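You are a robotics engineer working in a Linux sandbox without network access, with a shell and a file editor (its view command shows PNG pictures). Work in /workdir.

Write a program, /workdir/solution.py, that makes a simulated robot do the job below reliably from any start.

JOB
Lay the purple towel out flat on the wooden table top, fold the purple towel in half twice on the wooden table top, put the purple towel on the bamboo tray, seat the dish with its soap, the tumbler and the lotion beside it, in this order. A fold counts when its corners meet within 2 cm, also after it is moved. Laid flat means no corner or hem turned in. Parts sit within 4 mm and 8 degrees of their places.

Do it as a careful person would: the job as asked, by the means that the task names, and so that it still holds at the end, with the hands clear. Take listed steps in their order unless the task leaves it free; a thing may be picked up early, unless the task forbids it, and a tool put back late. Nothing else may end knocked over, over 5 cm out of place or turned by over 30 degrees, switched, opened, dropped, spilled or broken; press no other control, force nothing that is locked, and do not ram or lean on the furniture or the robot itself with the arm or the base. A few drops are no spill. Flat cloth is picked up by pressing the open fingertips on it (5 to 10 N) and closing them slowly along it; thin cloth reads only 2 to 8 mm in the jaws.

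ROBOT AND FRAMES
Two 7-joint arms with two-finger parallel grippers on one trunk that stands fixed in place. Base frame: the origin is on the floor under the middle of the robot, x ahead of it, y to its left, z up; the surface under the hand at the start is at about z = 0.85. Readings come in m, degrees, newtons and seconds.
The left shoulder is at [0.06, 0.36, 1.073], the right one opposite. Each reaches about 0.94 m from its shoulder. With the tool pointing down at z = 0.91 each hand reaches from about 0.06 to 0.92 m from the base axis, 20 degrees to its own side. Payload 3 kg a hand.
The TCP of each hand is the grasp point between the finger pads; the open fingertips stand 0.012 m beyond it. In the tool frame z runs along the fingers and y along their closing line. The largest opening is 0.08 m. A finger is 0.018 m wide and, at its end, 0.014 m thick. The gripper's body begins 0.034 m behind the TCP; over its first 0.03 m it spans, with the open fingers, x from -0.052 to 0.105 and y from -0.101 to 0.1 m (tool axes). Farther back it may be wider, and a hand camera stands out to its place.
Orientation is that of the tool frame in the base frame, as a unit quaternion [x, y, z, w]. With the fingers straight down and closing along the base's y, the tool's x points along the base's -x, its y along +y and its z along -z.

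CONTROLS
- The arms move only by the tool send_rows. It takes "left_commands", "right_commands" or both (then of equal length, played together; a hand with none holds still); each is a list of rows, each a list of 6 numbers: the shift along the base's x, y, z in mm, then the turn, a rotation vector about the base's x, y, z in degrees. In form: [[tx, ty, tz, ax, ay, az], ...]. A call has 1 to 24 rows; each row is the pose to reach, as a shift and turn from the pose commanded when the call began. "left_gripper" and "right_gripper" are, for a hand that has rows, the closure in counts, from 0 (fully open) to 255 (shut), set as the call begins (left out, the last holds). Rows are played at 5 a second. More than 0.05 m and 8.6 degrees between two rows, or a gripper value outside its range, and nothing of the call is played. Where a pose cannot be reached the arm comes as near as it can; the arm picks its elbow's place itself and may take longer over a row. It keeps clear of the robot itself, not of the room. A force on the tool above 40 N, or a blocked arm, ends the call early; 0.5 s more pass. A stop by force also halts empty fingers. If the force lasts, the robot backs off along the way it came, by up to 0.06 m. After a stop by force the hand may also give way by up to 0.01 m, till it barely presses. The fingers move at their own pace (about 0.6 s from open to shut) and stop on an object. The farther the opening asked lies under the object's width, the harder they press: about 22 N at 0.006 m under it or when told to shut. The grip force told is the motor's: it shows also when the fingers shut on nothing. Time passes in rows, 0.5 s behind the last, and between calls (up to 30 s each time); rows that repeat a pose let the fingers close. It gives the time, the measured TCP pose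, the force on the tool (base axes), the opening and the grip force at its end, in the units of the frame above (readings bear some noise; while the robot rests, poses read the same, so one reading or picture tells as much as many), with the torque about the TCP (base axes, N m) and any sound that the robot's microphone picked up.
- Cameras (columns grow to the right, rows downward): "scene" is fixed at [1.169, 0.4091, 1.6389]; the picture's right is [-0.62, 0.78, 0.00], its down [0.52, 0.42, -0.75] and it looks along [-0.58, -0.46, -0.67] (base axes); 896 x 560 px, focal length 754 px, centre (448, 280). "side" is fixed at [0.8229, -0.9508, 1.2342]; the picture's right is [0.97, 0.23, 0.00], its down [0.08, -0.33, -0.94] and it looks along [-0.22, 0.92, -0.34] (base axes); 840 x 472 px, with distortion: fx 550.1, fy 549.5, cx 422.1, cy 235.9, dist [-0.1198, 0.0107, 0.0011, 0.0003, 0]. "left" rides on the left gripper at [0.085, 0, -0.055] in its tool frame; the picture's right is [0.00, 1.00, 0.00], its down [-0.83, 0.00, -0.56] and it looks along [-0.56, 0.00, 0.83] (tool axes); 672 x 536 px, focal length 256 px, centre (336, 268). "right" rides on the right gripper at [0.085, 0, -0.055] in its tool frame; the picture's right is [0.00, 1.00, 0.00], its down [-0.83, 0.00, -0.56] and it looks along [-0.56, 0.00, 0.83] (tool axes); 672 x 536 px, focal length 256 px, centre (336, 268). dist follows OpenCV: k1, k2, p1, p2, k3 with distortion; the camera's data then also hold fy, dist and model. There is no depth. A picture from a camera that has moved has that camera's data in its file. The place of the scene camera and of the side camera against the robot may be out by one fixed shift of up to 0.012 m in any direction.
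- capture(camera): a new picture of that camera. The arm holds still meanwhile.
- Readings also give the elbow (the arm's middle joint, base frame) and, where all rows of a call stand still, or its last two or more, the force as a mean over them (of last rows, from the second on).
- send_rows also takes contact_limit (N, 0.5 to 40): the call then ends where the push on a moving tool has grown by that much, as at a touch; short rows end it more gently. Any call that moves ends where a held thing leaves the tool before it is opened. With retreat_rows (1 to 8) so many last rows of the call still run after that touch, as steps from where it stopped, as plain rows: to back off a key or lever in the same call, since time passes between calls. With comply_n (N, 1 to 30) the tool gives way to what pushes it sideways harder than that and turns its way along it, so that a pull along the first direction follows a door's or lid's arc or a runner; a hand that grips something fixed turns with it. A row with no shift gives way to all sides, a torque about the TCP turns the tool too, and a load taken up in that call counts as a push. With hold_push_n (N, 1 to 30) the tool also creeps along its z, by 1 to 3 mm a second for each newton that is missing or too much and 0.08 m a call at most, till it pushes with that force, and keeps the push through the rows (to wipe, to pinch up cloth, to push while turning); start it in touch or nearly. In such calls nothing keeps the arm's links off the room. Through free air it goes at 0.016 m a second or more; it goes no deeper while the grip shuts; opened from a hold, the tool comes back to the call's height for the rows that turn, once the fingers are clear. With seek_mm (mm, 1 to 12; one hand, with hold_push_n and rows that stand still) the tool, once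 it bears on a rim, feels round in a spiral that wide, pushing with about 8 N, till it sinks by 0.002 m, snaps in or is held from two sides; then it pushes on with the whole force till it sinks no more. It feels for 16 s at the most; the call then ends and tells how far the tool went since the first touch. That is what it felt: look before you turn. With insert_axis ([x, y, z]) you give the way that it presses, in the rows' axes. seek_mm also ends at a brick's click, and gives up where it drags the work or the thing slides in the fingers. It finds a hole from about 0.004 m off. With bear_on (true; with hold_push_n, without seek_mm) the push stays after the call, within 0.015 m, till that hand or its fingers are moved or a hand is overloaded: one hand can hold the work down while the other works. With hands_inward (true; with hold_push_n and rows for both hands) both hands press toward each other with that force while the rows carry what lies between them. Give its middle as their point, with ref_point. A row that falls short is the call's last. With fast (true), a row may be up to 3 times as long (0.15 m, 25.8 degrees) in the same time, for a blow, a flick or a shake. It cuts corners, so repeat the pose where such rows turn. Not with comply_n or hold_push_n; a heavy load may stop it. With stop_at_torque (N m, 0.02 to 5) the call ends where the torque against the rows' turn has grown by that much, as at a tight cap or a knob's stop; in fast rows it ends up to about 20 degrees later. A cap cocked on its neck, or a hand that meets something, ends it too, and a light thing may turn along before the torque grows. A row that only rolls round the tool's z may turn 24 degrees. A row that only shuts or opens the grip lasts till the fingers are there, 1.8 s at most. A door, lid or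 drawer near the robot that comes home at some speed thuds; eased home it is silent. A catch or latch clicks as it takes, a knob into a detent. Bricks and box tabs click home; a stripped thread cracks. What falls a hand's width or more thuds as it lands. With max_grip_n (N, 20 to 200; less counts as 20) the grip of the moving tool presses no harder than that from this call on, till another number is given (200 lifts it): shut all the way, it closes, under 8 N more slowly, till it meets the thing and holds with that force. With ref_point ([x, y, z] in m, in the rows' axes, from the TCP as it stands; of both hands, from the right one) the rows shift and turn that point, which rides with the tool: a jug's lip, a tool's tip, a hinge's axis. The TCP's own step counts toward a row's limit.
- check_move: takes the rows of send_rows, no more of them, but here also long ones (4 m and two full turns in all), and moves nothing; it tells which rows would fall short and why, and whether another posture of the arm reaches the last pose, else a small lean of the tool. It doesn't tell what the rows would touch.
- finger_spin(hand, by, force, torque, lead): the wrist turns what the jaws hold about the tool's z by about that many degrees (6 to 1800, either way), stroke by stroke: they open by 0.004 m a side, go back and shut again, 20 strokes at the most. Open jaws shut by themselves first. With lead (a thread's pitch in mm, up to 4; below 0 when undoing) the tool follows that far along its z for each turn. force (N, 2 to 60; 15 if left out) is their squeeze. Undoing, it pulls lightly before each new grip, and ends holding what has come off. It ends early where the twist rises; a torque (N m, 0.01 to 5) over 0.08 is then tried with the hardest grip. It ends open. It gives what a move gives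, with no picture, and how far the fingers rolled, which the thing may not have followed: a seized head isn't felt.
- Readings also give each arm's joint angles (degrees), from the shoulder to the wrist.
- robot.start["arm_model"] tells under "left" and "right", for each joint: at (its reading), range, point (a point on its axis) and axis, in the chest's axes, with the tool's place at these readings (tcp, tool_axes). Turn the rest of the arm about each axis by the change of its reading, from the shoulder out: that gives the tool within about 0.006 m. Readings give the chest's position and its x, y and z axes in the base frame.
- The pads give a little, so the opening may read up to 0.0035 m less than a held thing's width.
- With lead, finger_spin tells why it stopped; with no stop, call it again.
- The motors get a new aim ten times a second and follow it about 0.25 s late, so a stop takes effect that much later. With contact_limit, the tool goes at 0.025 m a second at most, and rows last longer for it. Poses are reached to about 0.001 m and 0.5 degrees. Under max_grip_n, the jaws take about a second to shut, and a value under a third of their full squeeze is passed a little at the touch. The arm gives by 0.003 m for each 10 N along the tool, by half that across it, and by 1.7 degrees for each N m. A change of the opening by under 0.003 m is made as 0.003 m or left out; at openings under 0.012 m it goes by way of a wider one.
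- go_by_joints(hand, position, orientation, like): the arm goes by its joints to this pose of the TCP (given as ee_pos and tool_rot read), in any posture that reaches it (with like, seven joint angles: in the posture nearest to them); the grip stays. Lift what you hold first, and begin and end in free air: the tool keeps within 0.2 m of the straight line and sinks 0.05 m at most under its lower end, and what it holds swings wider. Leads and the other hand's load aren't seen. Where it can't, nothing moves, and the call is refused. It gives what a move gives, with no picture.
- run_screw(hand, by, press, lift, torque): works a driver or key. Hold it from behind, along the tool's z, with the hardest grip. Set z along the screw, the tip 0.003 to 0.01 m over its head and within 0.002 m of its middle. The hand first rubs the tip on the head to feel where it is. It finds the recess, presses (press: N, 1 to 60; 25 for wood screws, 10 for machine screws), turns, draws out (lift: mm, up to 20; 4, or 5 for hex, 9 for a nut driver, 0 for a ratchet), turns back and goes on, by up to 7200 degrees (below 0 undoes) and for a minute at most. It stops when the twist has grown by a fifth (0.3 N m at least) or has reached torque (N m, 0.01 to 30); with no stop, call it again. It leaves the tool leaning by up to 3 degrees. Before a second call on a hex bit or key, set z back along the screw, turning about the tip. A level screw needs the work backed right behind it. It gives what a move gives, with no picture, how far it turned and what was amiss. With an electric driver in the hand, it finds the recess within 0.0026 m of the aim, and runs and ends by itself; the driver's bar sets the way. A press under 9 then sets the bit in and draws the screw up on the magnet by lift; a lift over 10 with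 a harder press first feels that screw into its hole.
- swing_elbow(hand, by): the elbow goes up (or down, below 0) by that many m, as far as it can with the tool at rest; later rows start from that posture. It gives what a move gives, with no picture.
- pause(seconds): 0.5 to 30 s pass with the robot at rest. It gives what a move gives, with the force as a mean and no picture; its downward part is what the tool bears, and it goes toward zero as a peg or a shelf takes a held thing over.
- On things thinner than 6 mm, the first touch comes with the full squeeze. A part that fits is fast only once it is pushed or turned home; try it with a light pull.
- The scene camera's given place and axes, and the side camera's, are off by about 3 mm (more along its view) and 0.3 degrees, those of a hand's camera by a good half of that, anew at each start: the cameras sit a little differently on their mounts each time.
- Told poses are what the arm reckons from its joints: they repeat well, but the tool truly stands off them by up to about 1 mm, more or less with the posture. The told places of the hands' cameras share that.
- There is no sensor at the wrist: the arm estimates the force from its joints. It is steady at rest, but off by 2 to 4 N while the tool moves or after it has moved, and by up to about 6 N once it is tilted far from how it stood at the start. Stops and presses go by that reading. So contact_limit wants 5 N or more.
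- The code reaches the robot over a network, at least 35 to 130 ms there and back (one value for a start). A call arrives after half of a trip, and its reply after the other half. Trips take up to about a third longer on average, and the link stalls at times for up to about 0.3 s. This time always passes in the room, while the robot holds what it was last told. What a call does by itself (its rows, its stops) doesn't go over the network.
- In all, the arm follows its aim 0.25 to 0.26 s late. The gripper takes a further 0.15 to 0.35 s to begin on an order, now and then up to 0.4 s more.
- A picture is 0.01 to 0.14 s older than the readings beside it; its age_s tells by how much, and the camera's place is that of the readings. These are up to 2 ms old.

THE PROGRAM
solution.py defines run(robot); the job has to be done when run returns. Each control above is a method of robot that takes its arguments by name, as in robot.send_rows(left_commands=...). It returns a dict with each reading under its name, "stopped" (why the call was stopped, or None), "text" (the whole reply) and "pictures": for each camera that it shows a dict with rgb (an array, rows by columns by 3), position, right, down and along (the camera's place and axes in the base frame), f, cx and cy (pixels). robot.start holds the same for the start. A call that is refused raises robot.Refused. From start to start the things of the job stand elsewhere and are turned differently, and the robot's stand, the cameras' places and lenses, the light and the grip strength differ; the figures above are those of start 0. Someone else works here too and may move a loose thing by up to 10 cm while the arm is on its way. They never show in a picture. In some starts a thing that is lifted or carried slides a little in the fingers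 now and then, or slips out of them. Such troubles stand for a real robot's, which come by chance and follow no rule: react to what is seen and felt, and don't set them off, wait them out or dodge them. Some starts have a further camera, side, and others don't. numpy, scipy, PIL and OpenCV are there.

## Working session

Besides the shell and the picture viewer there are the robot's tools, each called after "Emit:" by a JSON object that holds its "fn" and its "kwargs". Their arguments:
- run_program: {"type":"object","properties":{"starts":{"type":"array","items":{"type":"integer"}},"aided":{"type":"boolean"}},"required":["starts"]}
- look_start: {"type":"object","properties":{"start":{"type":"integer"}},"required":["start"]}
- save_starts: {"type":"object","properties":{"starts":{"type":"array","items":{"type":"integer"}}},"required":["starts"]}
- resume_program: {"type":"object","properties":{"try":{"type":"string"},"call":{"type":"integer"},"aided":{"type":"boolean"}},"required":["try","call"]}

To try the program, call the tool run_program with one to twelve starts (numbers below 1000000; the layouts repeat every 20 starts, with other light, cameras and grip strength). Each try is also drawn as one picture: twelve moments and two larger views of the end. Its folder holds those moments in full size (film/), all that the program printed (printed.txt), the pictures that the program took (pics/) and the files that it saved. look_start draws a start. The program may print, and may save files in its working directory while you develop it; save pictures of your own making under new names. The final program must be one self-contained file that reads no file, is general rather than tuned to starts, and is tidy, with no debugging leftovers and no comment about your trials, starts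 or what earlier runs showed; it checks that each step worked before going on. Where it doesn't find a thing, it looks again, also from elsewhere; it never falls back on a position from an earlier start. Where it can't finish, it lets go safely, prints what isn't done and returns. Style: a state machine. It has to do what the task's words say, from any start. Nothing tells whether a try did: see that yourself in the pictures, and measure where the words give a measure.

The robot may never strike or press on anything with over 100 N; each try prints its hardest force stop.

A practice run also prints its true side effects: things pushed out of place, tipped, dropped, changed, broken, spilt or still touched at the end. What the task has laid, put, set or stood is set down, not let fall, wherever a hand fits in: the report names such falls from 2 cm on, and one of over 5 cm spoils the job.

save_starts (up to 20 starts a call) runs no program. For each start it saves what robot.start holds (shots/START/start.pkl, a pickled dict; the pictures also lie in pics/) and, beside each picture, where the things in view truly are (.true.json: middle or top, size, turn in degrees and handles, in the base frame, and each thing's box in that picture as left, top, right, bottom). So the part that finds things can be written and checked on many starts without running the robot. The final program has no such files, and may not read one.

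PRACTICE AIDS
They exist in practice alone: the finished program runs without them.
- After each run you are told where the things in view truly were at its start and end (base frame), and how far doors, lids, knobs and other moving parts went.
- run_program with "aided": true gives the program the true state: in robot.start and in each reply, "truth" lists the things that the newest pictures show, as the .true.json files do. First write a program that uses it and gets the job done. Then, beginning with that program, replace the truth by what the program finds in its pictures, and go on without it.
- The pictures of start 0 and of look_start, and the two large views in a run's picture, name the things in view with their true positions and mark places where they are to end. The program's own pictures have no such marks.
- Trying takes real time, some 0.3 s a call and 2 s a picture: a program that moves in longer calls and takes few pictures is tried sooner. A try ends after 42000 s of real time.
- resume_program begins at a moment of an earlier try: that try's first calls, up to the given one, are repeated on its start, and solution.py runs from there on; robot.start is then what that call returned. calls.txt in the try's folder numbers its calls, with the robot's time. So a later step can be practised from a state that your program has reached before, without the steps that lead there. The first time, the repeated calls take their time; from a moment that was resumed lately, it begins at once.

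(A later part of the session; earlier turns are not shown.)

```bash
cd /workdir; sed -n 1,340p src/f_job.py
```

```text
# ---------------------------------------------------------------- the job

SIDE = {LEFT: 1, RIGHT: -1}
LAYER = 0.005
EMPTY_JAWS, ONE_PINCHED_LAYER = 0.0015, 0.0054
OVERHANG = 0.024
TOE_IN = 8
STEPS = ("lay the towel flat", "fold it once", "fold it twice", "turn it toward the tray", "put it on the tray",
         *("seat the " + item.name for item in GOODS))


def reachable(poses):
    return {hand: within_reach(hand, pose) for hand, pose in poses.items()}


def at_height(poses, height):
    return reachable({hand: pose.at(height) for hand, pose in poses.items()})


def abreast(places, height, ahead=vec(1, 0), lean=0, toe_in=0):
    """The hands side by side, cameras outward, jaws closing along the way ahead."""
    return reachable({hand: Pose(xy, height, bearing(ahead) - 90 * SIDE[hand],
                                 lean * ahead - SIDE[hand] * toe_in * left_of(ahead))
                      for hand, xy in places.items()})


def pair(x, y, half_gap):
    return {hand: vec(x, y + side * half_gap) for hand, side in SIDE.items()}


def scooping(hand, xy, height, opening):
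    """The leaning pose in which the tip of the lower finger is at this place."""
    pose = Pose(xy, height, -90 * SIDE[hand], vec(45, -SIDE[hand] * TOE_IN))
    tip = pose.rotation.apply([0, -SIDE[hand] * opening / 2, FINGERTIP])
    return pose.moved(-tip[:2], -tip[2])


class Job:
    """Each state is a method that checks its own result and returns the next state."""
    TRIES = 5

    def __init__(self, robot):
        self.robot = robot
        self.arms = Arms(robot)
        self.mount = {hand: np.zeros(6) for hand in BOTH}
        self.wood = dict.fromkeys(BOTH)
        self.edge = self.tray = self.towel = self.hem = None
        self.smoothed = False
        self.places = {}
        self.failed_grasps = []
        self.todo = STEPS

    def run(self, state):
        visits = Counter()
        with_cloth = (self.bring_towel, self.spread_towel, self.check_flat, self.smooth_towel, self.turn_over,
                      self.fold_once, self.turn_strip, self.fold_twice, self.swing_packet, self.carry_towel,
                      self.check_bay, self.centre_packet)
        while state:
            visits[state] += 1
            if visits[state] > self.TRIES * (2 if state in (self.size_up, self.check_flat) else 1):
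                break
            try:
                state = state()
            except (StepFailed, self.robot.Refused) as trouble:
                print(f"{state.__name__}: {trouble}")
                self.let_go()
                state = self.size_up if state in with_cloth else state
        self.let_go()
        print("Not done: " + ", ".join(self.todo) if self.todo else "Done.")

    def done(self, step):
        """This step holds now; those after it are still to do."""
        self.todo = STEPS[STEPS.index(step) + 1:]

    def let_go(self):
        """Sets down whatever is held, opens the jaws and lifts both hands clear."""
        arms = self.arms
        try:
            holding = [hand for hand in BOTH if arms.reply[hand + "_grasp_force"] > 5 and arms.opening(hand) > 0.0015]
            if holding:
                lower = {hand: replace(arms.pose[hand], xy=np.maximum(arms.pose[hand].xy, [self.edge + 0.1, -1]))
                         for hand in holding}
                arms.try_move(lower)
                arms.try_move(at_height(lower, 0.025), contact_limit=6)
                arms.stay(holding, 2, jaws=max(arms.opening(hand) for hand in holding) + 0.012)
            arms.try_move(reachable({hand: pose.at(max(pose.height, 0.17)) for hand, pose in arms.pose.items()}))
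            arms.stay(BOTH, jaws=FULL_OPENING)
        except self.robot.Refused as trouble:
            print(f"could not clear the hands: {trouble}")

    def look(self, hand):
        picture = self.robot.capture(camera=hand)["pictures"][hand]
        view = View(picture, self.arms.pose[hand], self.arms.opening(hand), self.mount[hand], self.wood[hand])
        self.wood[hand] = view.wood
        return view

    # ------------------------------------------------------------ finding the way about

    def survey(self):
        """Finds the tray and the table's edge, and with them how the right camera sits on its hand."""
        for x, y in ((0.5, -0.27), (0.6, -0.2), (0.44, -0.4)):
            self.arms.move({RIGHT: Pose(vec(x, y), 0.32), LEFT: Pose(vec(x, y + 0.58), 0.32)}, jaws=FULL_OPENING)
            views = [self.look(RIGHT)]
            self.edge = table_edge(views[0])
            if self.find_tray(views[0]) and self.edge:
                break
        else:
            raise StepFailed("the tray or the table's edge is not in view")
        self.towel = towel_outline([self.look(LEFT)], self.table_grid(0.003), 0.015)
        for pose in (Pose(vec(self.edge + 0.1, self.tray.xy[1]), 0.22), Pose(self.tray.xy - [0.06, 0.03], 0.17, 90)):
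            self.arms.move(reachable({RIGHT: pose}))
            views.append(self.look(RIGHT))
        self.tray, met, mount = fit(TRAY, self.tray, views, on_level(), (6, 4, 3, 2), [0.002] * 3 + [0.003] * 3)
        if met < 0.6:
            raise StepFailed("the views of the tray disagree")
        self.mount[RIGHT] = mount
        self.edge = table_edge(views[1]) or self.edge
        return self.bring_towel

    def table_grid(self, cell):
        return Grid(vec(self.edge - 0.06, -0.6), vec(self.edge + 0.5, 0.8), cell)

    def find_tray(self, view):
        """Follows the tray from where it was, or searches for it; True if it was seen."""
        def guesses():
            if self.tray:
                yield self.tray
            yield TRAY.search(view, Grid(vec(0.3, -0.75), vec(1.1, 0.25), 0.002))

        for guess in guesses():
            place, met, _ = fit(TRAY, guess, [view], on_level(), (5, 3, 2))
            if met > 0.45:
                self.tray = place
                return True
        return False

    @property
    def lane(self):
        """The y along which the towel is spread: beside the tray and within reach of both hands."""
        return float(np.clip(0.0, self.tray.xy[1] + 0.35, self.tray.xy[1] + 0.38))

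    def see_towel(self, poses, height):
        """The towel's outline from these poses; from higher up if it isn't wholly in view."""
        for up in (0.0, 0.08, 0.16):
            self.arms.move(reachable({hand: pose.moved(up=up) for hand, pose in poses.items()}), jaws=FULL_OPENING)
            views = [self.look(hand) for hand in poses]
            rough = towel_outline(views, self.table_grid(0.003), height)
            if rough:
                close = Grid(rough.centre - 0.28, rough.centre + 0.28, 0.001)
                self.towel = towel_outline(views, close, height) or rough
                if self.towel.whole:
                    return views
        raise StepFailed("the towel is not wholly in view")

    def expect_towel_moved(self, start, end):
        self.towel = replace(self.towel, border=self.towel.border - start + end)

    def see_from_both_sides(self, x, y, layers):
        return self.see_towel(abreast(pair(self.edge + x, y, 0.09), 0.2 - 0.015 * layers), layers * LAYER)

    # ------------------------------------------------------------ handling cloth

    def half_gap(self):
        return np.linalg.norm(self.arms.pose[LEFT].xy - self.arms.pose[RIGHT].xy) / 2

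    def hover(self, poses, jaws, height):
        """Brings the hands over these poses and makes sure that the towel is still where it was."""
        self.arms.move(reachable({hand: pose.moved(up=0.075) for hand, pose in poses.items()}), jaws=jaws)
        if not self.towel.still_there([self.look(hand) for hand in poses], height, self.edge):
            raise StepFailed("the towel has been moved")

    def touch_down(self, poses, jaws, force):
        """Presses the fingertips on the cloth, whose top the poses give."""
        self.arms.move({hand: pose.moved(up=FINGERTIP + 0.02) for hand, pose in poses.items()},
                       {hand: pose.moved(up=FINGERTIP) for hand, pose in poses.items()}, jaws=jaws)
        self.arms.stay(poses, 4, hold_push_n=force)

    def pinch(self, poses, jaws, force):
        self.touch_down(poses, jaws, force)
        self.arms.stay(poses, 3, hold_push_n=force, jaws=0)
        self.arms.try_move(self.arms.raised(poses, 0.004), jaws=0)

    def unpinch(self, hands, jaws):
        """Opens the jaws while they press on the cloth, which draws the pinch flat."""
        self.arms.stay(hands, 3, hold_push_n=4)
        self.arms.stay(hands, 3, hold_push_n=4, jaws=jaws)

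    def pinch_top_layer(self, poses, jaws):
        """Pinches with both hands till each holds one layer. A layer under it is shed by gripping higher."""
        arms = self.arms
        self.pinch(poses, jaws, 5)
        for attempt in range(1, 7):
            empty = [hand for hand in BOTH if arms.opening(hand) < EMPTY_JAWS]
            thick = [hand for hand in BOTH if arms.opening(hand) > ONE_PINCHED_LAYER]
            if empty:
                self.pinch({hand: poses[hand] for hand in empty}, jaws + 0.002 * attempt, 6)
            elif thick:
                arms.stay(thick, jaws=0.026)
                arms.move(arms.raised(thick, 0.004))
                arms.stay(thick, jaws=0)
            else:
                return
        raise StepFailed("the hem's corners could not be pinched alone")

    def slide(self, starts, way, jaws):
        """Moves the cloth over the table under the fingertips."""
        arms = self.arms
        self.touch_down(starts, jaws, 5)
        level = [reachable({hand: pose.at(arms.pose[hand].height) for hand, pose in station.items()})
                 for station in way]
        arms.try_move(*level, step=0.016, hold_push_n=5)
        arms.move(reachable(arms.raised(starts, 0.05)))

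    def overhang(self, layers):
        """How far the near hem stands out over the table's edge. A single layer droops there, so its far hem tells."""
        near, far = self.towel.hem(NEAR), self.towel.hem(FAR)
        seen = {hand: self.edge - near[hand][0] for hand in BOTH}
        return {hand: max(out, self.edge + TOWEL_LENGTH - 0.003 - far[hand][0]) if layers == 1 and out > 0.012 else out
                for hand, out in seen.items()}

    def draw_to(self, overhang, layers):
        """Slides the towel by its leading corners till its near hem stands out that far."""
        shifts = {hand: vec(now - overhang, 0) for hand, now in self.overhang(layers).items()}
        if shifts[LEFT][0] + shifts[RIGHT][0] > 0.012:
            spots = {hand: xy - [0.05, 0] for hand, xy in self.towel.hem(FAR).items()}
        else:
            spots = {hand: vec(max(xy[0], self.edge - 0.01) + 0.06, xy[1]) for hand, xy in self.towel.hem(NEAR).items()}
            spots = {hand: np.maximum(xy, [self.edge + 0.03 - shifts[hand][0], -1]) for hand, xy in spots.items()}
        starts = abreast(spots, layers * LAYER, toe_in=TOE_IN)
        self.hover(starts, 0.03, layers * LAYER)
        self.slide(starts, [{hand: pose.moved(shifts[hand]) for hand, pose in starts.items()}], 0.03)

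    def scoop_near_hem(self, layers):
        """Lets the near hem stand out over the table's edge and grips its corners by their faces."""
        arms = self.arms
        for _ in range(4):
            if all(-0.006 < out - OVERHANG < 0.009 for out in self.overhang(layers).values()):
                break
            self.draw_to(OVERHANG, layers)
            self.see_from_both_sides(0.12, self.towel.centre[1], layers)
        else:
            raise StepFailed("the hem could not be brought over the table's edge")
        hem = self.towel.hem(NEAR)

        def before_hem(height):
            return {hand: scooping(hand, vec(min(x, self.edge - 0.02) - 0.016, y), height, FULL_OPENING)
                    for hand, (x, y) in hem.items()}

        def at_edge(height, opening=FULL_OPENING):
            return {hand: scooping(hand, vec(self.edge - 0.005, y), height, opening) for hand, (_, y) in hem.items()}

        wide, shut = at_edge(0.004), at_edge(0.004, 0.01)
        arms.move(before_hem(0.05), before_hem(-0.03), jaws=FULL_OPENING)
        arms.move(at_edge(-0.03), wide, step=0.012)
        arms.send({hand: [wide[hand].toward(shut[hand], share) for share in (0.1, 0.4, 0.7, 1, 1, 1)]
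                   for hand in BOTH}, jaws=0)
        if min(arms.opening(hand) for hand in BOTH) < EMPTY_JAWS * layers + 0.0007 * (layers - 1):
            arms.send({hand: [shut[hand].toward(wide[hand], share) for share in (0.4, 0.7, 1)] for hand in BOTH},
                      jaws=FULL_OPENING)
            arms.move(before_hem(0), before_hem(0.05))
            raise StepFailed("the hem was not caught")

    def check_held(self):
        if min(self.arms.opening(hand) for hand in BOTH) < 0.001:
            raise StepFailed("the towel slipped out of a hand")

    def let_hem_down(self, ahead):
        """Opens the jaws and strokes the upright hem flat."""
        arms = self.arms
        arms.stay(BOTH, jaws=0.04)
        arms.move(reachable(arms.raised(BOTH, 0.003, 0.04 * ahead)), step=0.02)
        arms.move(reachable(arms.raised(BOTH, 0.06, 0.005 * ahead)))

    def fold_over(self, length, layers):
        """Takes the near hem, draws the towel within easy reach and lays that hem on the far one."""
        arms, edge, half = self.arms, self.edge, length / 2
        self.scoop_near_hem(layers)
        y = self.towel.meeting_point(NEAR, layers)[0][1]
        beside = {hand: xy[1] - y for hand, xy in self.towel.hem(NEAR).items()}
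        behind = {hand: out + 0.007 for hand, out in self.overhang(layers).items()}

        def holding(point, height, ahead=vec(1, 0), lean=0):
            places = {hand: point + beside[hand] * left_of(ahead) - behind[hand] * ahead for hand in BOTH}
            return abreast(places, height, ahead, lean, TOE_IN)

        arms.move(holding(vec(edge + 0.04, y), 0.075, lean=30), holding(vec(edge + 0.05, y), half + 0.02),
                  holding(vec(edge + 0.09, y), half), step=0.02)
        self.check_held()
        middle = self.towel.centre[1]
        ahead_of_hands = Grid(vec(edge + 0.11, middle - 0.22), vec(edge + 0.4, middle + 0.22), 0.001)
        lying = towel_outline([self.look(hand) for hand in BOTH], ahead_of_hands, layers * LAYER)
        if not lying:
            raise StepFailed("the far hem is not in view")
        far, ahead = lying.meeting_point(FAR, layers)
        low = FINGERTIP + 0.002 + 0.012 * layers
        arms.move(holding(far - 0.046 * ahead, low + 0.047, ahead), holding(far, low, ahead), step=0.015)
        self.check_held()
        self.let_hem_down(ahead)
        self.see_from_both_sides(far[0] - edge - half / 2, middle, 2 * layers)

    def lay_out(self):
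        """Lets the held towel hang beyond the table's edge and draws it onto the top."""
        arms, gap = self.arms, self.half_gap()

        def holding(x, height):
            return abreast(pair(self.edge + x, self.lane, gap), height)

        arms.move(reachable(arms.raised(BOTH, 0.14)), holding(0.06, 0.37), holding(-0.04, 0.37), step=0.035)
        arms.move(holding(-0.04, 0.31), step=0.03, dwell=1)
        self.check_held()
        end = holding(0.35, 0.022)
        for hand, pose in end.items():
            roll = math.radians(abs(pose.lean[0]))
            end[hand] = pose.at(max(pose.height, 0.016 + 0.102 * math.sin(roll) - 0.034 * math.cos(roll)))
        arms.try_move(holding(0.06, 0.28), end, step=0.03)

    # ------------------------------------------------------------ the towel

    def size_up(self):
        """Looks at what has become of the towel and picks the step that fits its shape."""
        y = np.clip(self.towel.centre[1] if self.towel else self.lane, self.lane - 0.1, self.lane + 0.12)
        self.see_from_both_sides(0.16, y, 1)
        if "fold it twice" not in self.todo and self.towel.area < 0.36 * TOWEL_LENGTH * TOWEL_WIDTH:
            return self.swing_packet if "turn it toward the tray" in self.todo else self.check_bay
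        if "fold it once" not in self.todo and self.towel.measures(TOWEL_LENGTH / 2, TOWEL_WIDTH, 0.03, True):
            return self.turn_strip if self.towel.size[0] < self.towel.size[1] else self.fold_twice
        return self.check_flat if self.towel.area > 0.7 * TOWEL_LENGTH * TOWEL_WIDTH else self.bring_towel

    def see_bundle(self):
        """The free hem on top of the bundle, from its right corner to its left."""
        middle = self.towel.centre if self.towel else vec(self.edge + 0.15, self.lane + 0.2)
        self.arms.move({RIGHT: Pose(vec(self.edge + 0.11, min(self.lane, middle[1]) - 0.22), 0.18, 90)})
        for _ in range(2):
            back = max(0.0, self.towel.size[0] / 2 - 0.07) if self.towel else 0.0
            view, = self.see_towel({LEFT: Pose(middle + [0.04 - back, 0], 0.17)}, 0.02)
            if np.linalg.norm(self.towel.centre - middle) < 0.04:
                break
            middle = self.towel.centre
```

```bash
cd /workdir; sed -n 340,660p src/f_job.py
```

```text
            middle = self.towel.centre
        hem = top_hem(view, self.towel, 0.024)
        return self.towel.corners[1:3] if hem is None else hem[[0, -1]]

    def bring_towel(self):
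        """Slides the bundle within reach of both hands."""
        right, left = self.hem = self.see_bundle()
        if stretch(RIGHT, right) > 0.77 or stretch(LEFT, left) > 0.77:
            ahead = -left_of(unit(left - right))
            start = {LEFT: Pose((right + left) / 2 - 0.025 * ahead, 0.025, bearing(ahead))}
            self.hover(start, 0.04, 0.02)
            self.slide(reachable(start), [{LEFT: Pose(vec(self.edge + 0.12, self.lane + 0.05), 0)}], 0.04)
            self.expect_towel_moved(start[LEFT].xy, self.arms.pose[LEFT].xy)
            self.hem = self.see_bundle()
        return self.spread_towel

    def spread_towel(self):
        """Takes the top hem by its corners and lays the towel out."""
        arms = self.arms
        right, left = self.hem
        along = unit(left - right)
        ahead = -left_of(along)
        spots = {LEFT: left - 0.024 * along - 0.029 * ahead, RIGHT: right + 0.022 * along - 0.023 * ahead}
        grips = abreast(spots, 0.016, ahead)
        self.hover(grips, 0.03, 0.016)
        self.pinch_top_layer(grips, 0.03)
        self.lay_out()
        low = [hand for hand in BOTH if arms.pose[hand].height < 0.025 and abs(arms.pose[hand].lean[0]) < 12]
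        if low:
            self.unpinch(low, 0.032)
        arms.stay(BOTH, jaws=0.035)
        arms.move(reachable(arms.raised(BOTH, 0.06, (-0.02, 0))))
        self.smoothed = False
        return self.check_flat

    def check_flat(self):
        """Flat means full size, all of it on the table, and the same corners seen from both sides."""
        views = self.see_from_both_sides(0.18, self.lane, 1)
        towel = self.towel
        share = towel.area / (TOWEL_LENGTH * TOWEL_WIDTH)
        if share < 0.7:
            raise StepFailed("the towel did not open")
        if towel.corners[:, 0].min() < self.edge:
            self.draw_to(-0.035, 1)
            return self.check_flat
        if share > 0.91 and towel.measures(TOWEL_LENGTH, TOWEL_WIDTH, 0.025) and not towel.stands_up(views, LAYER):
            self.done("lay the towel flat")
            return self.fold_once
        return self.turn_over if self.smoothed else self.smooth_towel

    def smooth_towel(self):
        """Drawing the towel back pulls out rucks at its far corners."""
        self.draw_to(-0.008, 1)
        self.smoothed = True
        return self.check_flat

    def turn_over(self):
        """Lays the towel out anew, held by its near hem."""
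        self.scoop_near_hem(1)
        self.lay_out()
        self.let_hem_down(vec(1, 0))
        self.smoothed = False
        return self.check_flat

    def fold_once(self):
        self.fold_over(TOWEL_LENGTH, 1)
        if not self.towel.measures(TOWEL_LENGTH / 2, TOWEL_WIDTH, 0.02):
            raise StepFailed("the first fold is not even")
        self.done("fold it once")
        return self.turn_strip

    @property
    def near_lane(self):
        return self.tray.xy[1] + 0.305

    def turn_strip(self):
        """Turns the strip so that one of its ends stands out over the table's edge."""
        edge, y = self.edge, self.near_lane
        start = {LEFT: Pose(self.towel.centre, 2 * LAYER, bearing(self.towel.ahead))}
        self.arms.move({**at_height(start, 0.085), RIGHT: Pose(vec(edge + 0.11, self.lane - 0.33), 0.18, 90)})
        self.hover(start, FULL_OPENING, 2 * LAYER)
        pivot, end = vec(edge + 0.195, y + 0.07), vec(edge + TOWEL_WIDTH / 2 - OVERHANG - 0.002, y)
        way = [Pose(pivot, 0, -25), Pose(pivot, 0, -65), Pose(end + [0.04, 0], 0, -92), Pose(end, 0, -92)]
        self.slide(start, [{LEFT: pose} for pose in way], FULL_OPENING)
        self.see_from_both_sides(0.12, y, 2)
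        if not self.towel.measures(TOWEL_WIDTH, TOWEL_LENGTH / 2, 0.035):
            raise StepFailed("the strip did not turn")
        return self.fold_twice

    def fold_twice(self):
        self.fold_over(TOWEL_WIDTH, 2)
        if not self.towel.measures(TOWEL_WIDTH / 2, TOWEL_LENGTH / 2, 0.025):
            raise StepFailed("the second fold is not even")
        self.done("fold it twice")
        return self.swing_packet

    def swing_packet(self):
        """Turns the packet so that its fold points at the tray."""
        edge, y = self.edge, self.near_lane
        start = {RIGHT: Pose(self.towel.centre, 4 * LAYER + 0.004, bearing(self.towel.ahead))}
        self.arms.move({LEFT: Pose(vec(edge + 0.16, y + 0.28), 0.17, -90), **at_height(start, 0.1)})
        self.hover(start, FULL_OPENING, 3 * LAYER)
        way = [Pose(vec(edge + 0.16, y + 0.015), 0, 35), Pose(vec(edge + 0.18, y + 0.005), 0, 80),
               Pose(vec(edge + 0.2, y - 0.025), 0, 108)]
        self.slide(start, [{RIGHT: pose} for pose in way], FULL_OPENING)
        self.expect_towel_moved(start[RIGHT].xy, way[-1].xy)
        self.done("turn it toward the tray")
        return self.carry_towel

    def over_bay(self, x, y, height, yaw=0):
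        return reachable({RIGHT: Pose(self.tray.of([*(Tray.BAY + [x, y]), 0])[:2], height, self.tray.yaw + yaw)})

    def carry_towel(self):
        """Pinches all layers near the fold, draws the packet over the tray's wall and strokes the pinch out again."""
        arms, over_bay = self.arms, self.over_bay
        self.see_towel({RIGHT: Pose(self.towel.centre + [0.02, -0.015], 0.15, 20)}, 3 * LAYER)
        towel = self.towel
        onward = -left_of(towel.ahead)
        grip = {RIGHT: Pose(towel.centre + 0.02 * onward, 0.022, bearing(towel.ahead))}
        self.hover(grip, FULL_OPENING, 3 * LAYER)
        self.pinch(reachable(grip), FULL_OPENING, 10)
        caught = arms.opening(RIGHT) > 0.012
        if caught:
            arms.move(reachable({RIGHT: grip[RIGHT].moved(0.03 * onward).at(0.065)}), over_bay(-0.035, 0.11, 0.07, 12),
                      over_bay(-0.012, 0.05, 0.065, 4), over_bay(0, -0.02, 0.052), over_bay(0, -0.02, 0.036),
                      step=0.015)
        self.unpinch([RIGHT], FULL_OPENING)
        arms.move(reachable(arms.raised([RIGHT], 0.06)))
        if not caught:
            raise StepFailed("not all layers were caught")
        return self.check_bay

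    def check_bay(self):
        view, = self.see_towel(self.over_bay(0, 0, 0.17), 4 * LAYER)
        self.find_tray(view)
        local = self.tray.turn.inv().apply(lift(self.towel.border, 0) - self.tray.origin)[:, :2] - Tray.BAY
        if np.all(abs(local) < Tray.BAY_SIZE / 2 + 0.005):
            self.done("put it on the tray")
            return self.seat_dish
        return self.centre_packet if np.all(abs(local.mean(axis=0)) < Tray.BAY_SIZE / 2 - 0.03) else self.carry_towel

    def centre_packet(self):
        start = reachable({RIGHT: Pose(self.towel.centre, 0.04, self.tray.yaw)})
        self.hover(start, FULL_OPENING, 4 * LAYER)
        self.slide(start, [self.over_bay(0, 0, 0)], FULL_OPENING)
        return self.check_bay

    # ------------------------------------------------------------ the goods

    def seat_dish(self):
        self.seat(DISH)
        return self.seat_soap

    def seat_soap(self):
        self.seat(SOAP)
        return self.seat_tumbler

    def seat_tumbler(self):
        self.seat(TUMBLER)
        return self.seat_lotion

    def seat_lotion(self):
        self.seat(LOTION)
        return self.review

    def review(self):
        """A last look: what was put in place must still be there."""
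        view, = self.see_towel(self.over_bay(-0.03, -0.08, 0.2), 4 * LAYER)
        self.find_tray(view)
        for item, state in ((SOAP, self.seat_soap), (TUMBLER, self.seat_tumbler), (LOTION, self.seat_lotion)):
            seat = self.seat_of(item)
            if item.likeness(view, seat.origin[None], seat.yaw)[0] < 0.1:
                self.todo = STEPS[STEPS.index("seat the " + item.name):]
                self.places.pop(item, None)
                return state
        return None

    def seat_of(self, item):
        if item is SOAP:
            dish = self.places.get(DISH)
            xy = dish.xy if dish and self.is_seated(DISH, dish) else self.seat_of(DISH).xy
            return Place.upright(xy, Tray.FLOOR + 0.009, self.tray.yaw)
        spot = {DISH: Tray.DISH_SEAT, TUMBLER: Tray.TUMBLER_SEAT, LOTION: Tray.LOTION_SEAT}[item]
        return Place.upright(self.tray.of([*spot, 0])[:2], Tray.FLOOR, self.tray.yaw)

    def is_seated(self, item, place):
        seat = self.seat_of(item)
        square = item.is_round or abs(wrap(place.yaw - seat.yaw, 180)) < 6
        return np.linalg.norm(place.xy - seat.xy) < 0.004 and abs(place.height - seat.height) < 0.004 and square

    def blocks(self, but=()):
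        return tray_blocks(self.tray) + [Block.around(item, place) for item, place in self.places.items() if item not in but]

    def go_over(self, pose, height, **options):
        """Takes the right hand there without going below that height."""
        now = self.arms.pose[RIGHT]
        stations = [end.at(height) for end in (now, pose) if end.height < height - 0.005] + [pose]
        self.arms.move(*({RIGHT: station} for station in stations), **options)

    def see_goods(self, wanted):
        """Looks over both trays, from other places too if the wanted item isn't seen."""
        grid = Grid(vec(self.edge, self.tray.xy[1] - 0.35), vec(self.edge + 0.42, self.tray.xy[1] + 0.3), 0.003)
        for x, y, height in ((0.13, -0.06, 0.22), (0.09, 0.03, 0.3), (0.22, -0.16, 0.26)):
            pose = within_reach(RIGHT, Pose(vec(self.edge + x, self.tray.xy[1] + y), height))
            self.go_over(pose, 0.13, jaws=FULL_OPENING)
            view = self.look(RIGHT)
            self.find_tray(view)
            for item in GOODS[GOODS.index(wanted):]:
                place = locate(item, view, grid)
                if place:
                    self.places[item] = place
                elif item is wanted:
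                    self.places.pop(item, None)
            if wanted in self.places:
                return view
        raise StepFailed(f"the {wanted.name} is not to be seen standing")

    def seat(self, item):
        overview = self.see_goods(item)
        if not self.is_seated(item, self.places[item]):
            under = (item, DISH) if item is SOAP else (item,)
            grasp = plan_grasp(item, self.places[item], self.seat_of(item), self.blocks(under), self.failed_grasps)
            held = self.take(grasp, overview)
            self.put(grasp, held, under)
            self.check_seat(item)
        self.done("seat the " + item.name)

    def take(self, grasp, overview):
        """Grips the item; gives its place in the tool's axes."""
        arms, item = self.arms, grasp.item
        place = self.places[item]
        pose = grasp.pose(place, grasp.pick_yaw)
        over = max(place.height + item.size[2] + 0.03, pose.height + 0.045)
        self.go_over(pose.at(over), 0.12, jaws=grasp.width + 0.02)
        view = self.look(RIGHT)
        place, met, _ = fit(item, place, [view], on_level(0.005, 1e-5 if item.is_round else 0.1, 0.002), (5, 3, 2))
        if met < 0.5 or met < 0.8 and item.likeness(view, place.origin[None], place.yaw)[0] < 0.1:
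            raise StepFailed(f"the {item.name} is no longer there")
        place = fit(item, place, [view, overview], on_level(0.003, 1e-5 if item.is_round else 0.05, 0.002), (3, 2))[0]
        pose = grasp.pose(place, grasp.pick_yaw)
        arms.move({RIGHT: pose.at(place.height + item.size[2] + 0.02)}, jaws=grasp.width + APPROACH_GAP + 0.003)
        arms.try_move({RIGHT: pose}, step=0.02, contact_limit=8)
        if arms.pose[RIGHT].height > pose.height + 0.003:
            self.failed_grasps.append(grasp)
            raise StepFailed(f"the hand met something over the {item.name}")
        arms.stay([RIGHT], 2, jaws=0)
        if abs(arms.opening(RIGHT) - grasp.width + 0.001) > 0.004:
            raise StepFailed(f"the jaws did not close on the {item.name}")
        pose = arms.pose[RIGHT]
        turn = Place.upright(place.xy, 0, pose.yaw).turn if item.is_round else place.turn
        foot = pose.rotation.inv().apply(place.origin - pose.point) * [1, 0, 1]
        del self.places[item]
        return Place(foot, pose.rotation.inv() * turn)

    def holding(self, held):
        pose = self.arms.pose[RIGHT]
        return Place(in_hand(pose, held.origin), pose.rotation * held.turn)

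    def pose_for(self, held, foot, yaw):
        """The tool's pose that holds the item upright with its foot at this point."""
        upright = Rotation.from_euler("z", yaw, degrees=True) * held.turn.inv()
        return Pose.measured(foot - upright.apply(held.origin), upright.as_quat(), self.arms.pose[RIGHT].yaw)

    def put(self, grasp, held, under):
        arms, item = self.arms, grasp.item
        rim = {DISH: 0.006, SOAP: 0.009, TUMBLER: 0.008, LOTION: 0.014}[item]
        seat = self.seat_of(item)
        start, end = arms.pose[RIGHT], grasp.pose(seat, grasp.seat_yaw).moved(up=rim + 0.008)
        load = np.vstack([hand_points(grasp.width), held.of(np.vstack(item.parts))])
        self.go_over(end, passing_height(start.moved(up=0.02), end, load, self.blocks()), step=0.03)
        for attempt in range(4):
            if abs(arms.opening(RIGHT) - grasp.width) > 0.006:
                raise StepFailed(f"the {item.name} slipped out")
            view = self.look(RIGHT)
            self.tray = fit(TRAY, self.tray, [view], on_level(0.003, 0.01), (4, 3, 2))[0]
            seat, expected = self.seat_of(item), self.holding(held)
            seen, met = held_place(item, view, expected)
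            if met > 0.55 and (np.linalg.norm(seen.origin - expected.origin) > 0.003 or attempt):
                pose = arms.pose[RIGHT]
                held = Place(pose.rotation.inv().apply(seen.origin - pose.point) * [1, 0, 1], pose.rotation.inv() * seen.turn)
            yaw = self.holding(held).yaw if item.is_round else wrap(seat.yaw, 180, self.holding(held).yaw)
            goal = self.pose_for(held, seat.origin, yaw)
            arms.move({RIGHT: goal.moved(up=rim + 0.003)}, dwell=1)
            arms.try_move({RIGHT: goal.moved(up=-0.004)}, step=0.004, contact_limit=5)
            if arms.pose[RIGHT].height > goal.height + 0.003 and item in (DISH, TUMBLER) and attempt:
                arms.stay([RIGHT], 3, hold_push_n=8, seek_mm=4, insert_axis=[0, 0, -1])
            if arms.pose[RIGHT].height < goal.height + 0.003:
                break
            arms.move({RIGHT: goal.moved(up=rim + 0.008)})
        arms.stay([RIGHT], jaws=grasp.width + RELEASE_GAP)
        arms.move(arms.raised([RIGHT], 0.03), {RIGHT: within_reach(RIGHT, arms.pose[RIGHT].at(0.125))}, step=0.03)

    def check_seat(self, item):
        seat = self.seat_of(item)
        yaw = self.arms.pose[RIGHT].yaw
        self.arms.move(reachable({RIGHT: Pose(seat.xy + 0.04 * heading(yaw), 0.135, yaw)}), jaws=FULL_OPENING)
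        view = self.look(RIGHT)
        self.find_tray(view)
        seat = self.seat_of(item)
        place, met, _ = fit(item, seat, [view], on_level(0.004, 1e-5 if item.is_round else 0.1, 0.0005), (4, 3, 2))
        if met < 0.45 or not self.is_seated(item, place):
            raise StepFailed(f"the {item.name} does not sit in its place")
        self.places[item] = place


def run(robot):
    job = Job(robot)
    job.run(job.survey)
```

```bash
cd /workdir; cat src/c_models.py
```

```text
# ---------------------------------------------------------------- rigid things

@dataclass(frozen=True)
class Place:
    """Where a rigid thing is: the middle of its foot and its turn."""
    origin: np.ndarray
    turn: Rotation

    @staticmethod
    def upright(xy, height, yaw=0.0):
        return Place(lift(xy, height), Rotation.from_euler("z", yaw, degrees=True))

    @property
    def xy(self):
        return self.origin[:2]

    @property
    def height(self):
        return self.origin[2] - TABLE_Z

    @property
    def yaw(self):
        return bearing(self.turn.apply([1, 0, 0]))

    @property
    def tilt(self):
        return math.degrees(math.acos(min(1.0, self.turn.apply([0, 0, 1])[2])))

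    def of(self, points):
        return self.origin + np.asarray(points) @ self.turn.as_matrix().T

    def nudged(self, by):
        return Place(self.of(by[:3]), self.turn * Rotation.from_rotvec(by[3:]))


def circle(radius, z, centre=(0.0, 0.0)):
    return np.array([[*(centre + radius * heading(angle)), z] for angle in range(0, 360, 10)])


def rectangle(size, z, centre=(0.0, 0.0)):
    return np.array([[*(centre + vec(*size) * corner / 2), z] for corner in ((1, 1), (-1, 1), (-1, -1), (1, -1))])


def rounded(length, width, radius, z):
    return np.array([[*(vec(x * (length / 2 - radius), y * (width / 2 - radius)) + radius * heading(start + a)), z]
                     for x, y, start in ((1, 1, 0), (-1, 1, 90), (-1, -1, 180), (1, -1, 270))
                     for a in (0, 30, 60, 90)])


def along_loop(corners, spacing, measure=None):
    """Evenly spaced points on a closed polygon, each with the number of its side."""
    measure = corners if measure is None else measure
    lengths = np.linalg.norm(np.roll(measure, -1, 0) - measure, axis=1)
    ends = np.cumsum(lengths)
    run = np.arange(spacing / 2, ends[-1], spacing)
    side = np.searchsorted(ends, run)
    share = 1 - (ends[side] - run) / lengths[side]
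    return corners[side] + (np.roll(corners, -1, 0) - corners)[side] * share[:, None], side


def outward(tangents):
    return np.c_[tangents[:, 1], -tangents[:, 0]] / np.linalg.norm(tangents, axis=1, keepdims=True)


PROFILE_STEP = 0.5


def falls(values):
    return values[:, :-2] - values[:, 2:]


def find_edges(shape, place, view, reach):
    """Outline points of a shape, their normals in the picture, the edge's pixel and its clearness."""
    points, normals = shape.outline(place, view)
    pixels = view.project(place.of(points))
    steps = np.arange(-reach - 1, reach + 1.01, PROFILE_STEP)
    across = pixels[:, None] + normals[:, None] * steps[None, :, None]
    contrast = shape.contrast(view, across, fine=reach < 4)
    steps = steps[1:-1]
    best = 1 + np.argmax((contrast * np.exp(-0.5 * (steps / reach) ** 2))[:, 1:-1], axis=1)
    before, peak, after = (contrast[np.arange(len(points)), best + k] for k in (-1, 0, 1))
    between = np.clip(0.5 * (before - after) / np.minimum(before - 2 * peak + after, -1e-9), -1, 1)
    offsets = steps[best] + PROFILE_STEP * between
    seen = sample(view.clear, across).min(axis=1) > 0.99
    clearness = np.clip(peak, 0, 1) * (peak >= 0.97 * np.maximum(before, after))
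    return points[seen], normals[seen], (pixels + normals * offsets[:, None])[seen], clearness[seen]


def misses(place, view, edges):
    points, normals, pixels, _ = edges
    return np.sum((view.project(place.of(points)) - pixels) * normals, axis=1)


def fit(shape, guess, views, slack, reaches=(8, 5, 3, 2), mount_slack=()):
    """Moves a shape onto its edges in the views; slack is how freely it may shift and turn.

    With mount_slack the camera's seat on the hand is fitted as well.
    Gives the place, the share of the outline that met an edge, and the mount.
    """
    scale = vec(*slack, *mount_slack)
    state = np.zeros(len(scale))

    def placed(state):
        if len(mount_slack):
            for view in views:
                view.remount((state * scale)[6:])
        return guess.nudged((state * scale)[:6])

    def residuals(state):
        place = placed(state)
        parts = [np.sqrt(weight) * misses(place, view, found) for view, found, weight in zip(views, edges, weights)]
        return np.concatenate([*parts, state])

    for reach in reaches:
        edges = [find_edges(shape, placed(state), view, reach) for view in views]
        for tolerance in (reach, reach / 2.5, reach / 4):
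            place = placed(state)
            weights = [found[3] / (1 + (misses(place, view, found) / tolerance) ** 2) ** 2
                       for view, found in zip(views, edges)]
            now = residuals(state)
            slopes = np.array([(residuals(state + 1e-3 * k) - now) / 1e-3 for k in np.eye(len(state))]).T
            state = state - np.linalg.solve(slopes.T @ slopes, slopes.T @ now)
    place = placed(state)
    met = np.concatenate([(abs(misses(place, view, found)) < 1.3) & (found[3] > 0.2)
                          for view, found in zip(views, edges)])
    return place, met.sum() / max(len(met), 30), (state * scale)[6:]


def on_level(slide=0.02, turn=0.3, rise=1e-5):
    return slide, slide, rise, 1e-5, 1e-5, turn


class Tray:
    """The bamboo tray, known by the lit tops of its walls. The seats lie on its -y side."""
    SIZE = vec(0.25, 0.33)
    WALL, HEIGHT, FLOOR = 0.006, 0.026, 0.006
    DIVIDER_Y = -0.055
    BAY, BAY_SIZE = vec(0.0, 0.0535), vec(0.238, 0.211)
    DISH_SEAT, TUMBLER_SEAT, LOTION_SEAT = vec(-0.068, -0.108), vec(0.019, -0.108), vec(0.088, -0.108)

    def __init__(self):
        inside = self.SIZE - 2 * self.WALL
        self.walls = [rectangle(self.SIZE, self.HEIGHT), rectangle(inside, self.HEIGHT)[::-1],
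                      rectangle((inside[0], self.WALL), self.HEIGHT, (0, self.DIVIDER_Y))]
        seats = [rectangle((0.095, 0.067), 0.012, self.DISH_SEAT), rectangle((0.087, 0.059), 0.012, self.DISH_SEAT)[::-1],
                 circle(0.03, 0.014, self.TUMBLER_SEAT), circle(0.026, 0.014, self.TUMBLER_SEAT)[::-1],
                 circle(0.02, 0.02, self.LOTION_SEAT), circle(0.016, 0.02, self.LOTION_SEAT)[::-1]]
        points, tangents = [], []
        for loops, spacing in ((self.walls, 0.008), (seats, 0.004)):
            for loop in loops:
                on_loop, side = along_loop(loop, spacing)
                points.append(on_loop)
                tangents.append((np.roll(loop, -1, 0) - loop)[side])
        self.points, tangents = np.vstack(points), np.vstack(tangents)
        self.tangents = tangents / np.linalg.norm(tangents, axis=1, keepdims=True)

    def outline(self, place, view):
        ahead = view.project(place.of(self.points + 0.001 * self.tangents))
        return self.points, outward(view.project(place.of(self.points)) - ahead + 1e-9)

    def contrast(self, view, across, fine):
        green = sample(view.colour[..., 1], across)
        covered = np.maximum(sample(view.looks["purple"], across), sample(view.looks["teal"], across))
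        return falls(green) / (0.12 * green.max(axis=1, keepdims=True) + 5) * (covered.max(axis=1, keepdims=True) < 0.5)

    def search(self, view, grid):
        """The best match of thin bright lines to the walls, anywhere on the grid."""
        points = grid.points(self.HEIGHT)
        lines = cv2.morphologyEx(view.at("light", points), cv2.MORPH_TOPHAT, np.ones((7, 7), np.uint8))
        lines = (np.minimum(lines, 0.25) * view.at("wood", points) * view.sees(points)).astype(np.float32)
        middle = np.vstack([along_loop(rectangle(self.SIZE - self.WALL, 0), grid.cell)[0],
                            along_loop(rectangle((self.SIZE[0], 1e-4), 0, (0, self.DIVIDER_Y)), 2 * grid.cell)[0]])
        half = round(0.22 / grid.cell)
        best = (-1.0, None)
        for yaw in range(-30, 31, 2):
            pattern = np.zeros((2 * half + 1,) * 2, np.float32)
            cells = np.round(Place.upright((0, 0), 0, yaw).of(middle)[:, :2] / grid.cell).astype(int) + half
            pattern[cells[:, 0], cells[:, 1]] = 1 / len(cells)
            pattern = cv2.GaussianBlur(pattern, (0, 0), 0.8) - cv2.GaussianBlur(pattern, (0, 0), 5)
            match = cv2.filter2D(lines, -1, pattern, borderType=cv2.BORDER_CONSTANT)
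            if match.max() > best[0]:
                best = (match.max(), Place.upright(grid.xy(np.unravel_index(match.argmax(), match.shape)), 0, yaw))
        return best[1]


TRAY = Tray()


@dataclass(frozen=True, eq=False)
class Item:
    """One of the goods, long side along x: convex parts from the top down, and marks that show its materials."""
    name: str
    material: str
    parts: tuple
    marks: tuple
    is_round: bool

    @property
    def size(self):
        return np.ptp(np.vstack(self.parts), axis=0)

    def outline(self, place, view):
        points, normals, covers = [], [], []
        for part in self.parts:
            pixels = view.project(place.of(part)).astype(np.float32)
            hull = cv2.convexHull(pixels, returnPoints=False)[:, 0]
            spacing = max(2.0, cv2.arcLength(pixels[hull], True) / 120)
            on_hull, side = along_loop(part[hull], spacing, pixels[hull])
            shown = [all(cv2.pointPolygonTest(cover, pixel.tolist(), True) < -2 for cover in covers)
                     for pixel in view.project(place.of(on_hull))]
            points.append(on_hull[shown])
            normals.append(outward((np.roll(pixels[hull], -1, 0) - pixels[hull])[side])[shown])
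            covers.append(pixels[hull])
        return np.vstack(points), np.vstack(normals)

    def contrast(self, view, across, fine):
        like = sample(view.looks[self.material], across)
        change = np.linalg.norm([falls(sample(view.colour[..., k], across)) for k in range(3)], axis=0)
        ends = ndimage.maximum_filter1d(np.maximum(falls(like), 0), 3, axis=1)
        return change / (change + 15) * (np.minimum(2.5 * ends, 1) + (0.4 if fine else 0.2))

    def likeness(self, view, origins, yaw):
        """For each foot point: how well the marks show there and the surroundings differ."""
        turn = Rotation.from_euler("z", yaw, degrees=True)
        shown = [view.at(material, origins[:, None] + turn.apply(points)).mean(axis=1)
                 for material, points in self.marks]
        material, rim = self.marks[0]
        away = outward(np.roll(rim, -1, 0) - np.roll(rim, 1, 0))
        around = rim + 0.008 * np.c_[away, np.zeros(len(rim))]
        spill = view.at(material, origins[:, None] + turn.apply(around)).mean(axis=1)
        return np.prod(shown, axis=0) * (1 - 0.7 * spill)

    def search(self, view, grid, height):
        """Likely places on the grid, the best first."""
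        shows = cv2.blur(view.at(self.marks[0][0], grid.points(height + self.size[2])), (5, 5)) > 0.3
        origins = grid.points(height)[shows & view.sees(grid.points(height + self.size[2]))]
        if not len(origins):
            return []
        yaws = [0] if self.is_round else list(range(0, 180, 15))
        scores = np.array([self.likeness(view, origins, yaw) for yaw in yaws])
        places = []
        while len(places) < 3 and scores.max() > 0.15:
            turn, spot = np.unravel_index(scores.argmax(), scores.shape)
            places.append(Place.upright(origins[spot, :2], height, yaws[turn]))
            scores[:, np.linalg.norm(origins - origins[spot], axis=1) < 0.02] = 0
        return places


def band(length, width, radius, z):
    return along_loop(rounded(length, width, radius, z), 0.008)[0]


def bevelled(length, width, radius, levels):
    return np.vstack([rounded(length - 2 * inset, width - 2 * inset, radius - inset, z) for inset, z in levels])


def turned(levels):
    return np.vstack([circle(radius, z) for radius, z in levels])


DISH = Item("dish", "teal",
            (bevelled(0.084, 0.056, 0.0012, ((0.001, 0), (0, 0.001), (0, 0.017), (0.001, 0.018))),),
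            (("teal", band(0.08, 0.052, 0.002, 0.018)),), False)
SOAP = Item("soap", "soap",
            (bevelled(0.068, 0.044, 0.008, ((0.007, 0), (0.002, 0.002), (0, 0.007), (0, 0.017), (0.002, 0.022),
                                            (0.007, 0.024))),),
            (("cream", band(0.061, 0.037, 0.006, 0.022)), ("cream", band(0.04, 0.016, 0.006, 0.024))), False)
TUMBLER = Item("tumbler", "teal", (turned(((0.0245, 0), (0.028, 0.078))),),
               (("teal", circle(0.026, 0.078)), ("teal", circle(0.014, 0.03))), True)
LOTION = Item("lotion", "lotion",
              (turned(((0.009, 0.063), (0.009, 0.077), (0.008, 0.078))),
               turned(((0.014, 0), (0.015, 0.002), (0.015, 0.058), (0.0095, 0.062)))),
              (("white", circle(0.0065, 0.078)), ("peach", circle(0.013, 0.058))), True)
GOODS = (DISH, SOAP, TUMBLER, LOTION)


def locate(item, view, grid, height=0.005):
    """Where the item stands in this view, or None."""
    best = (0.3, None)
    for guess in item.search(view, grid, height):
        place, met, _ = fit(item, guess, [view], on_level(0.01, 1e-5 if item.is_round else 0.2, 0.002))
        score = met * math.sqrt(item.likeness(view, place.origin[None], place.yaw)[0])
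        if score > best[0]:
            best = (score, place)
    return best[1]


def held_place(item, view, expected):
    """Where the held item really is. It may have slid or swung in the fingers."""
    def tried(start):
        return fit(item, start, [view], (0.002, 0.0005, 0.003, 0.005, 0.04, 0.01), reaches=(3, 3, 2))[:2]

    place, met = tried(expected)
    if met > 0.8:
        return place, met
    middle = vec(0, 0, 0.75 * item.size[2])
    for ahead, down, swing in itertools.product((0, -0.004, 0.004), (0, 0.004, 0.008, 0.012), (0, -0.17, 0.17)):
        if ahead and swing:
            continue
        pivot = middle - Rotation.from_rotvec([0, swing, 0]).apply(middle)
        other, other_met = tried(expected.nudged(vec(*(pivot + [ahead, 0, -down]), 0, swing, 0)))
        if other_met > met + 0.08:
            place, met = other, other_met
    return place, met


def table_edge(view):
    """The x of the table's near edge: the first long step from the dull floor up to wood. None if not in view."""
    grid = Grid(view.position[:2] - [0.15, 0.3], view.position[:2] + [0.3, 0.3], 0.002)
    points = grid.points(0)
    glow = view.at("light", points) + 2 * view.at("warmth", points)
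    step = ndimage.gaussian_filter1d(glow, 1.5, axis=0, order=1) * np.roll(view.at("wood", points), -3, axis=0)
    known = ndimage.minimum_filter1d(view.sees(points), 11, axis=0, mode="constant")
    rows = np.array([np.percentile(row[seen], 35) if seen.sum() > 80 else 0 for row, seen in zip(step, known)])
    if rows.max() < 0.04:
        return None
    first = np.argmax(rows > max(0.04, 0.4 * rows.max()))
    return float(grid.low[0] + grid.cell * (first + rows[first:first + 5].argmax()))
```

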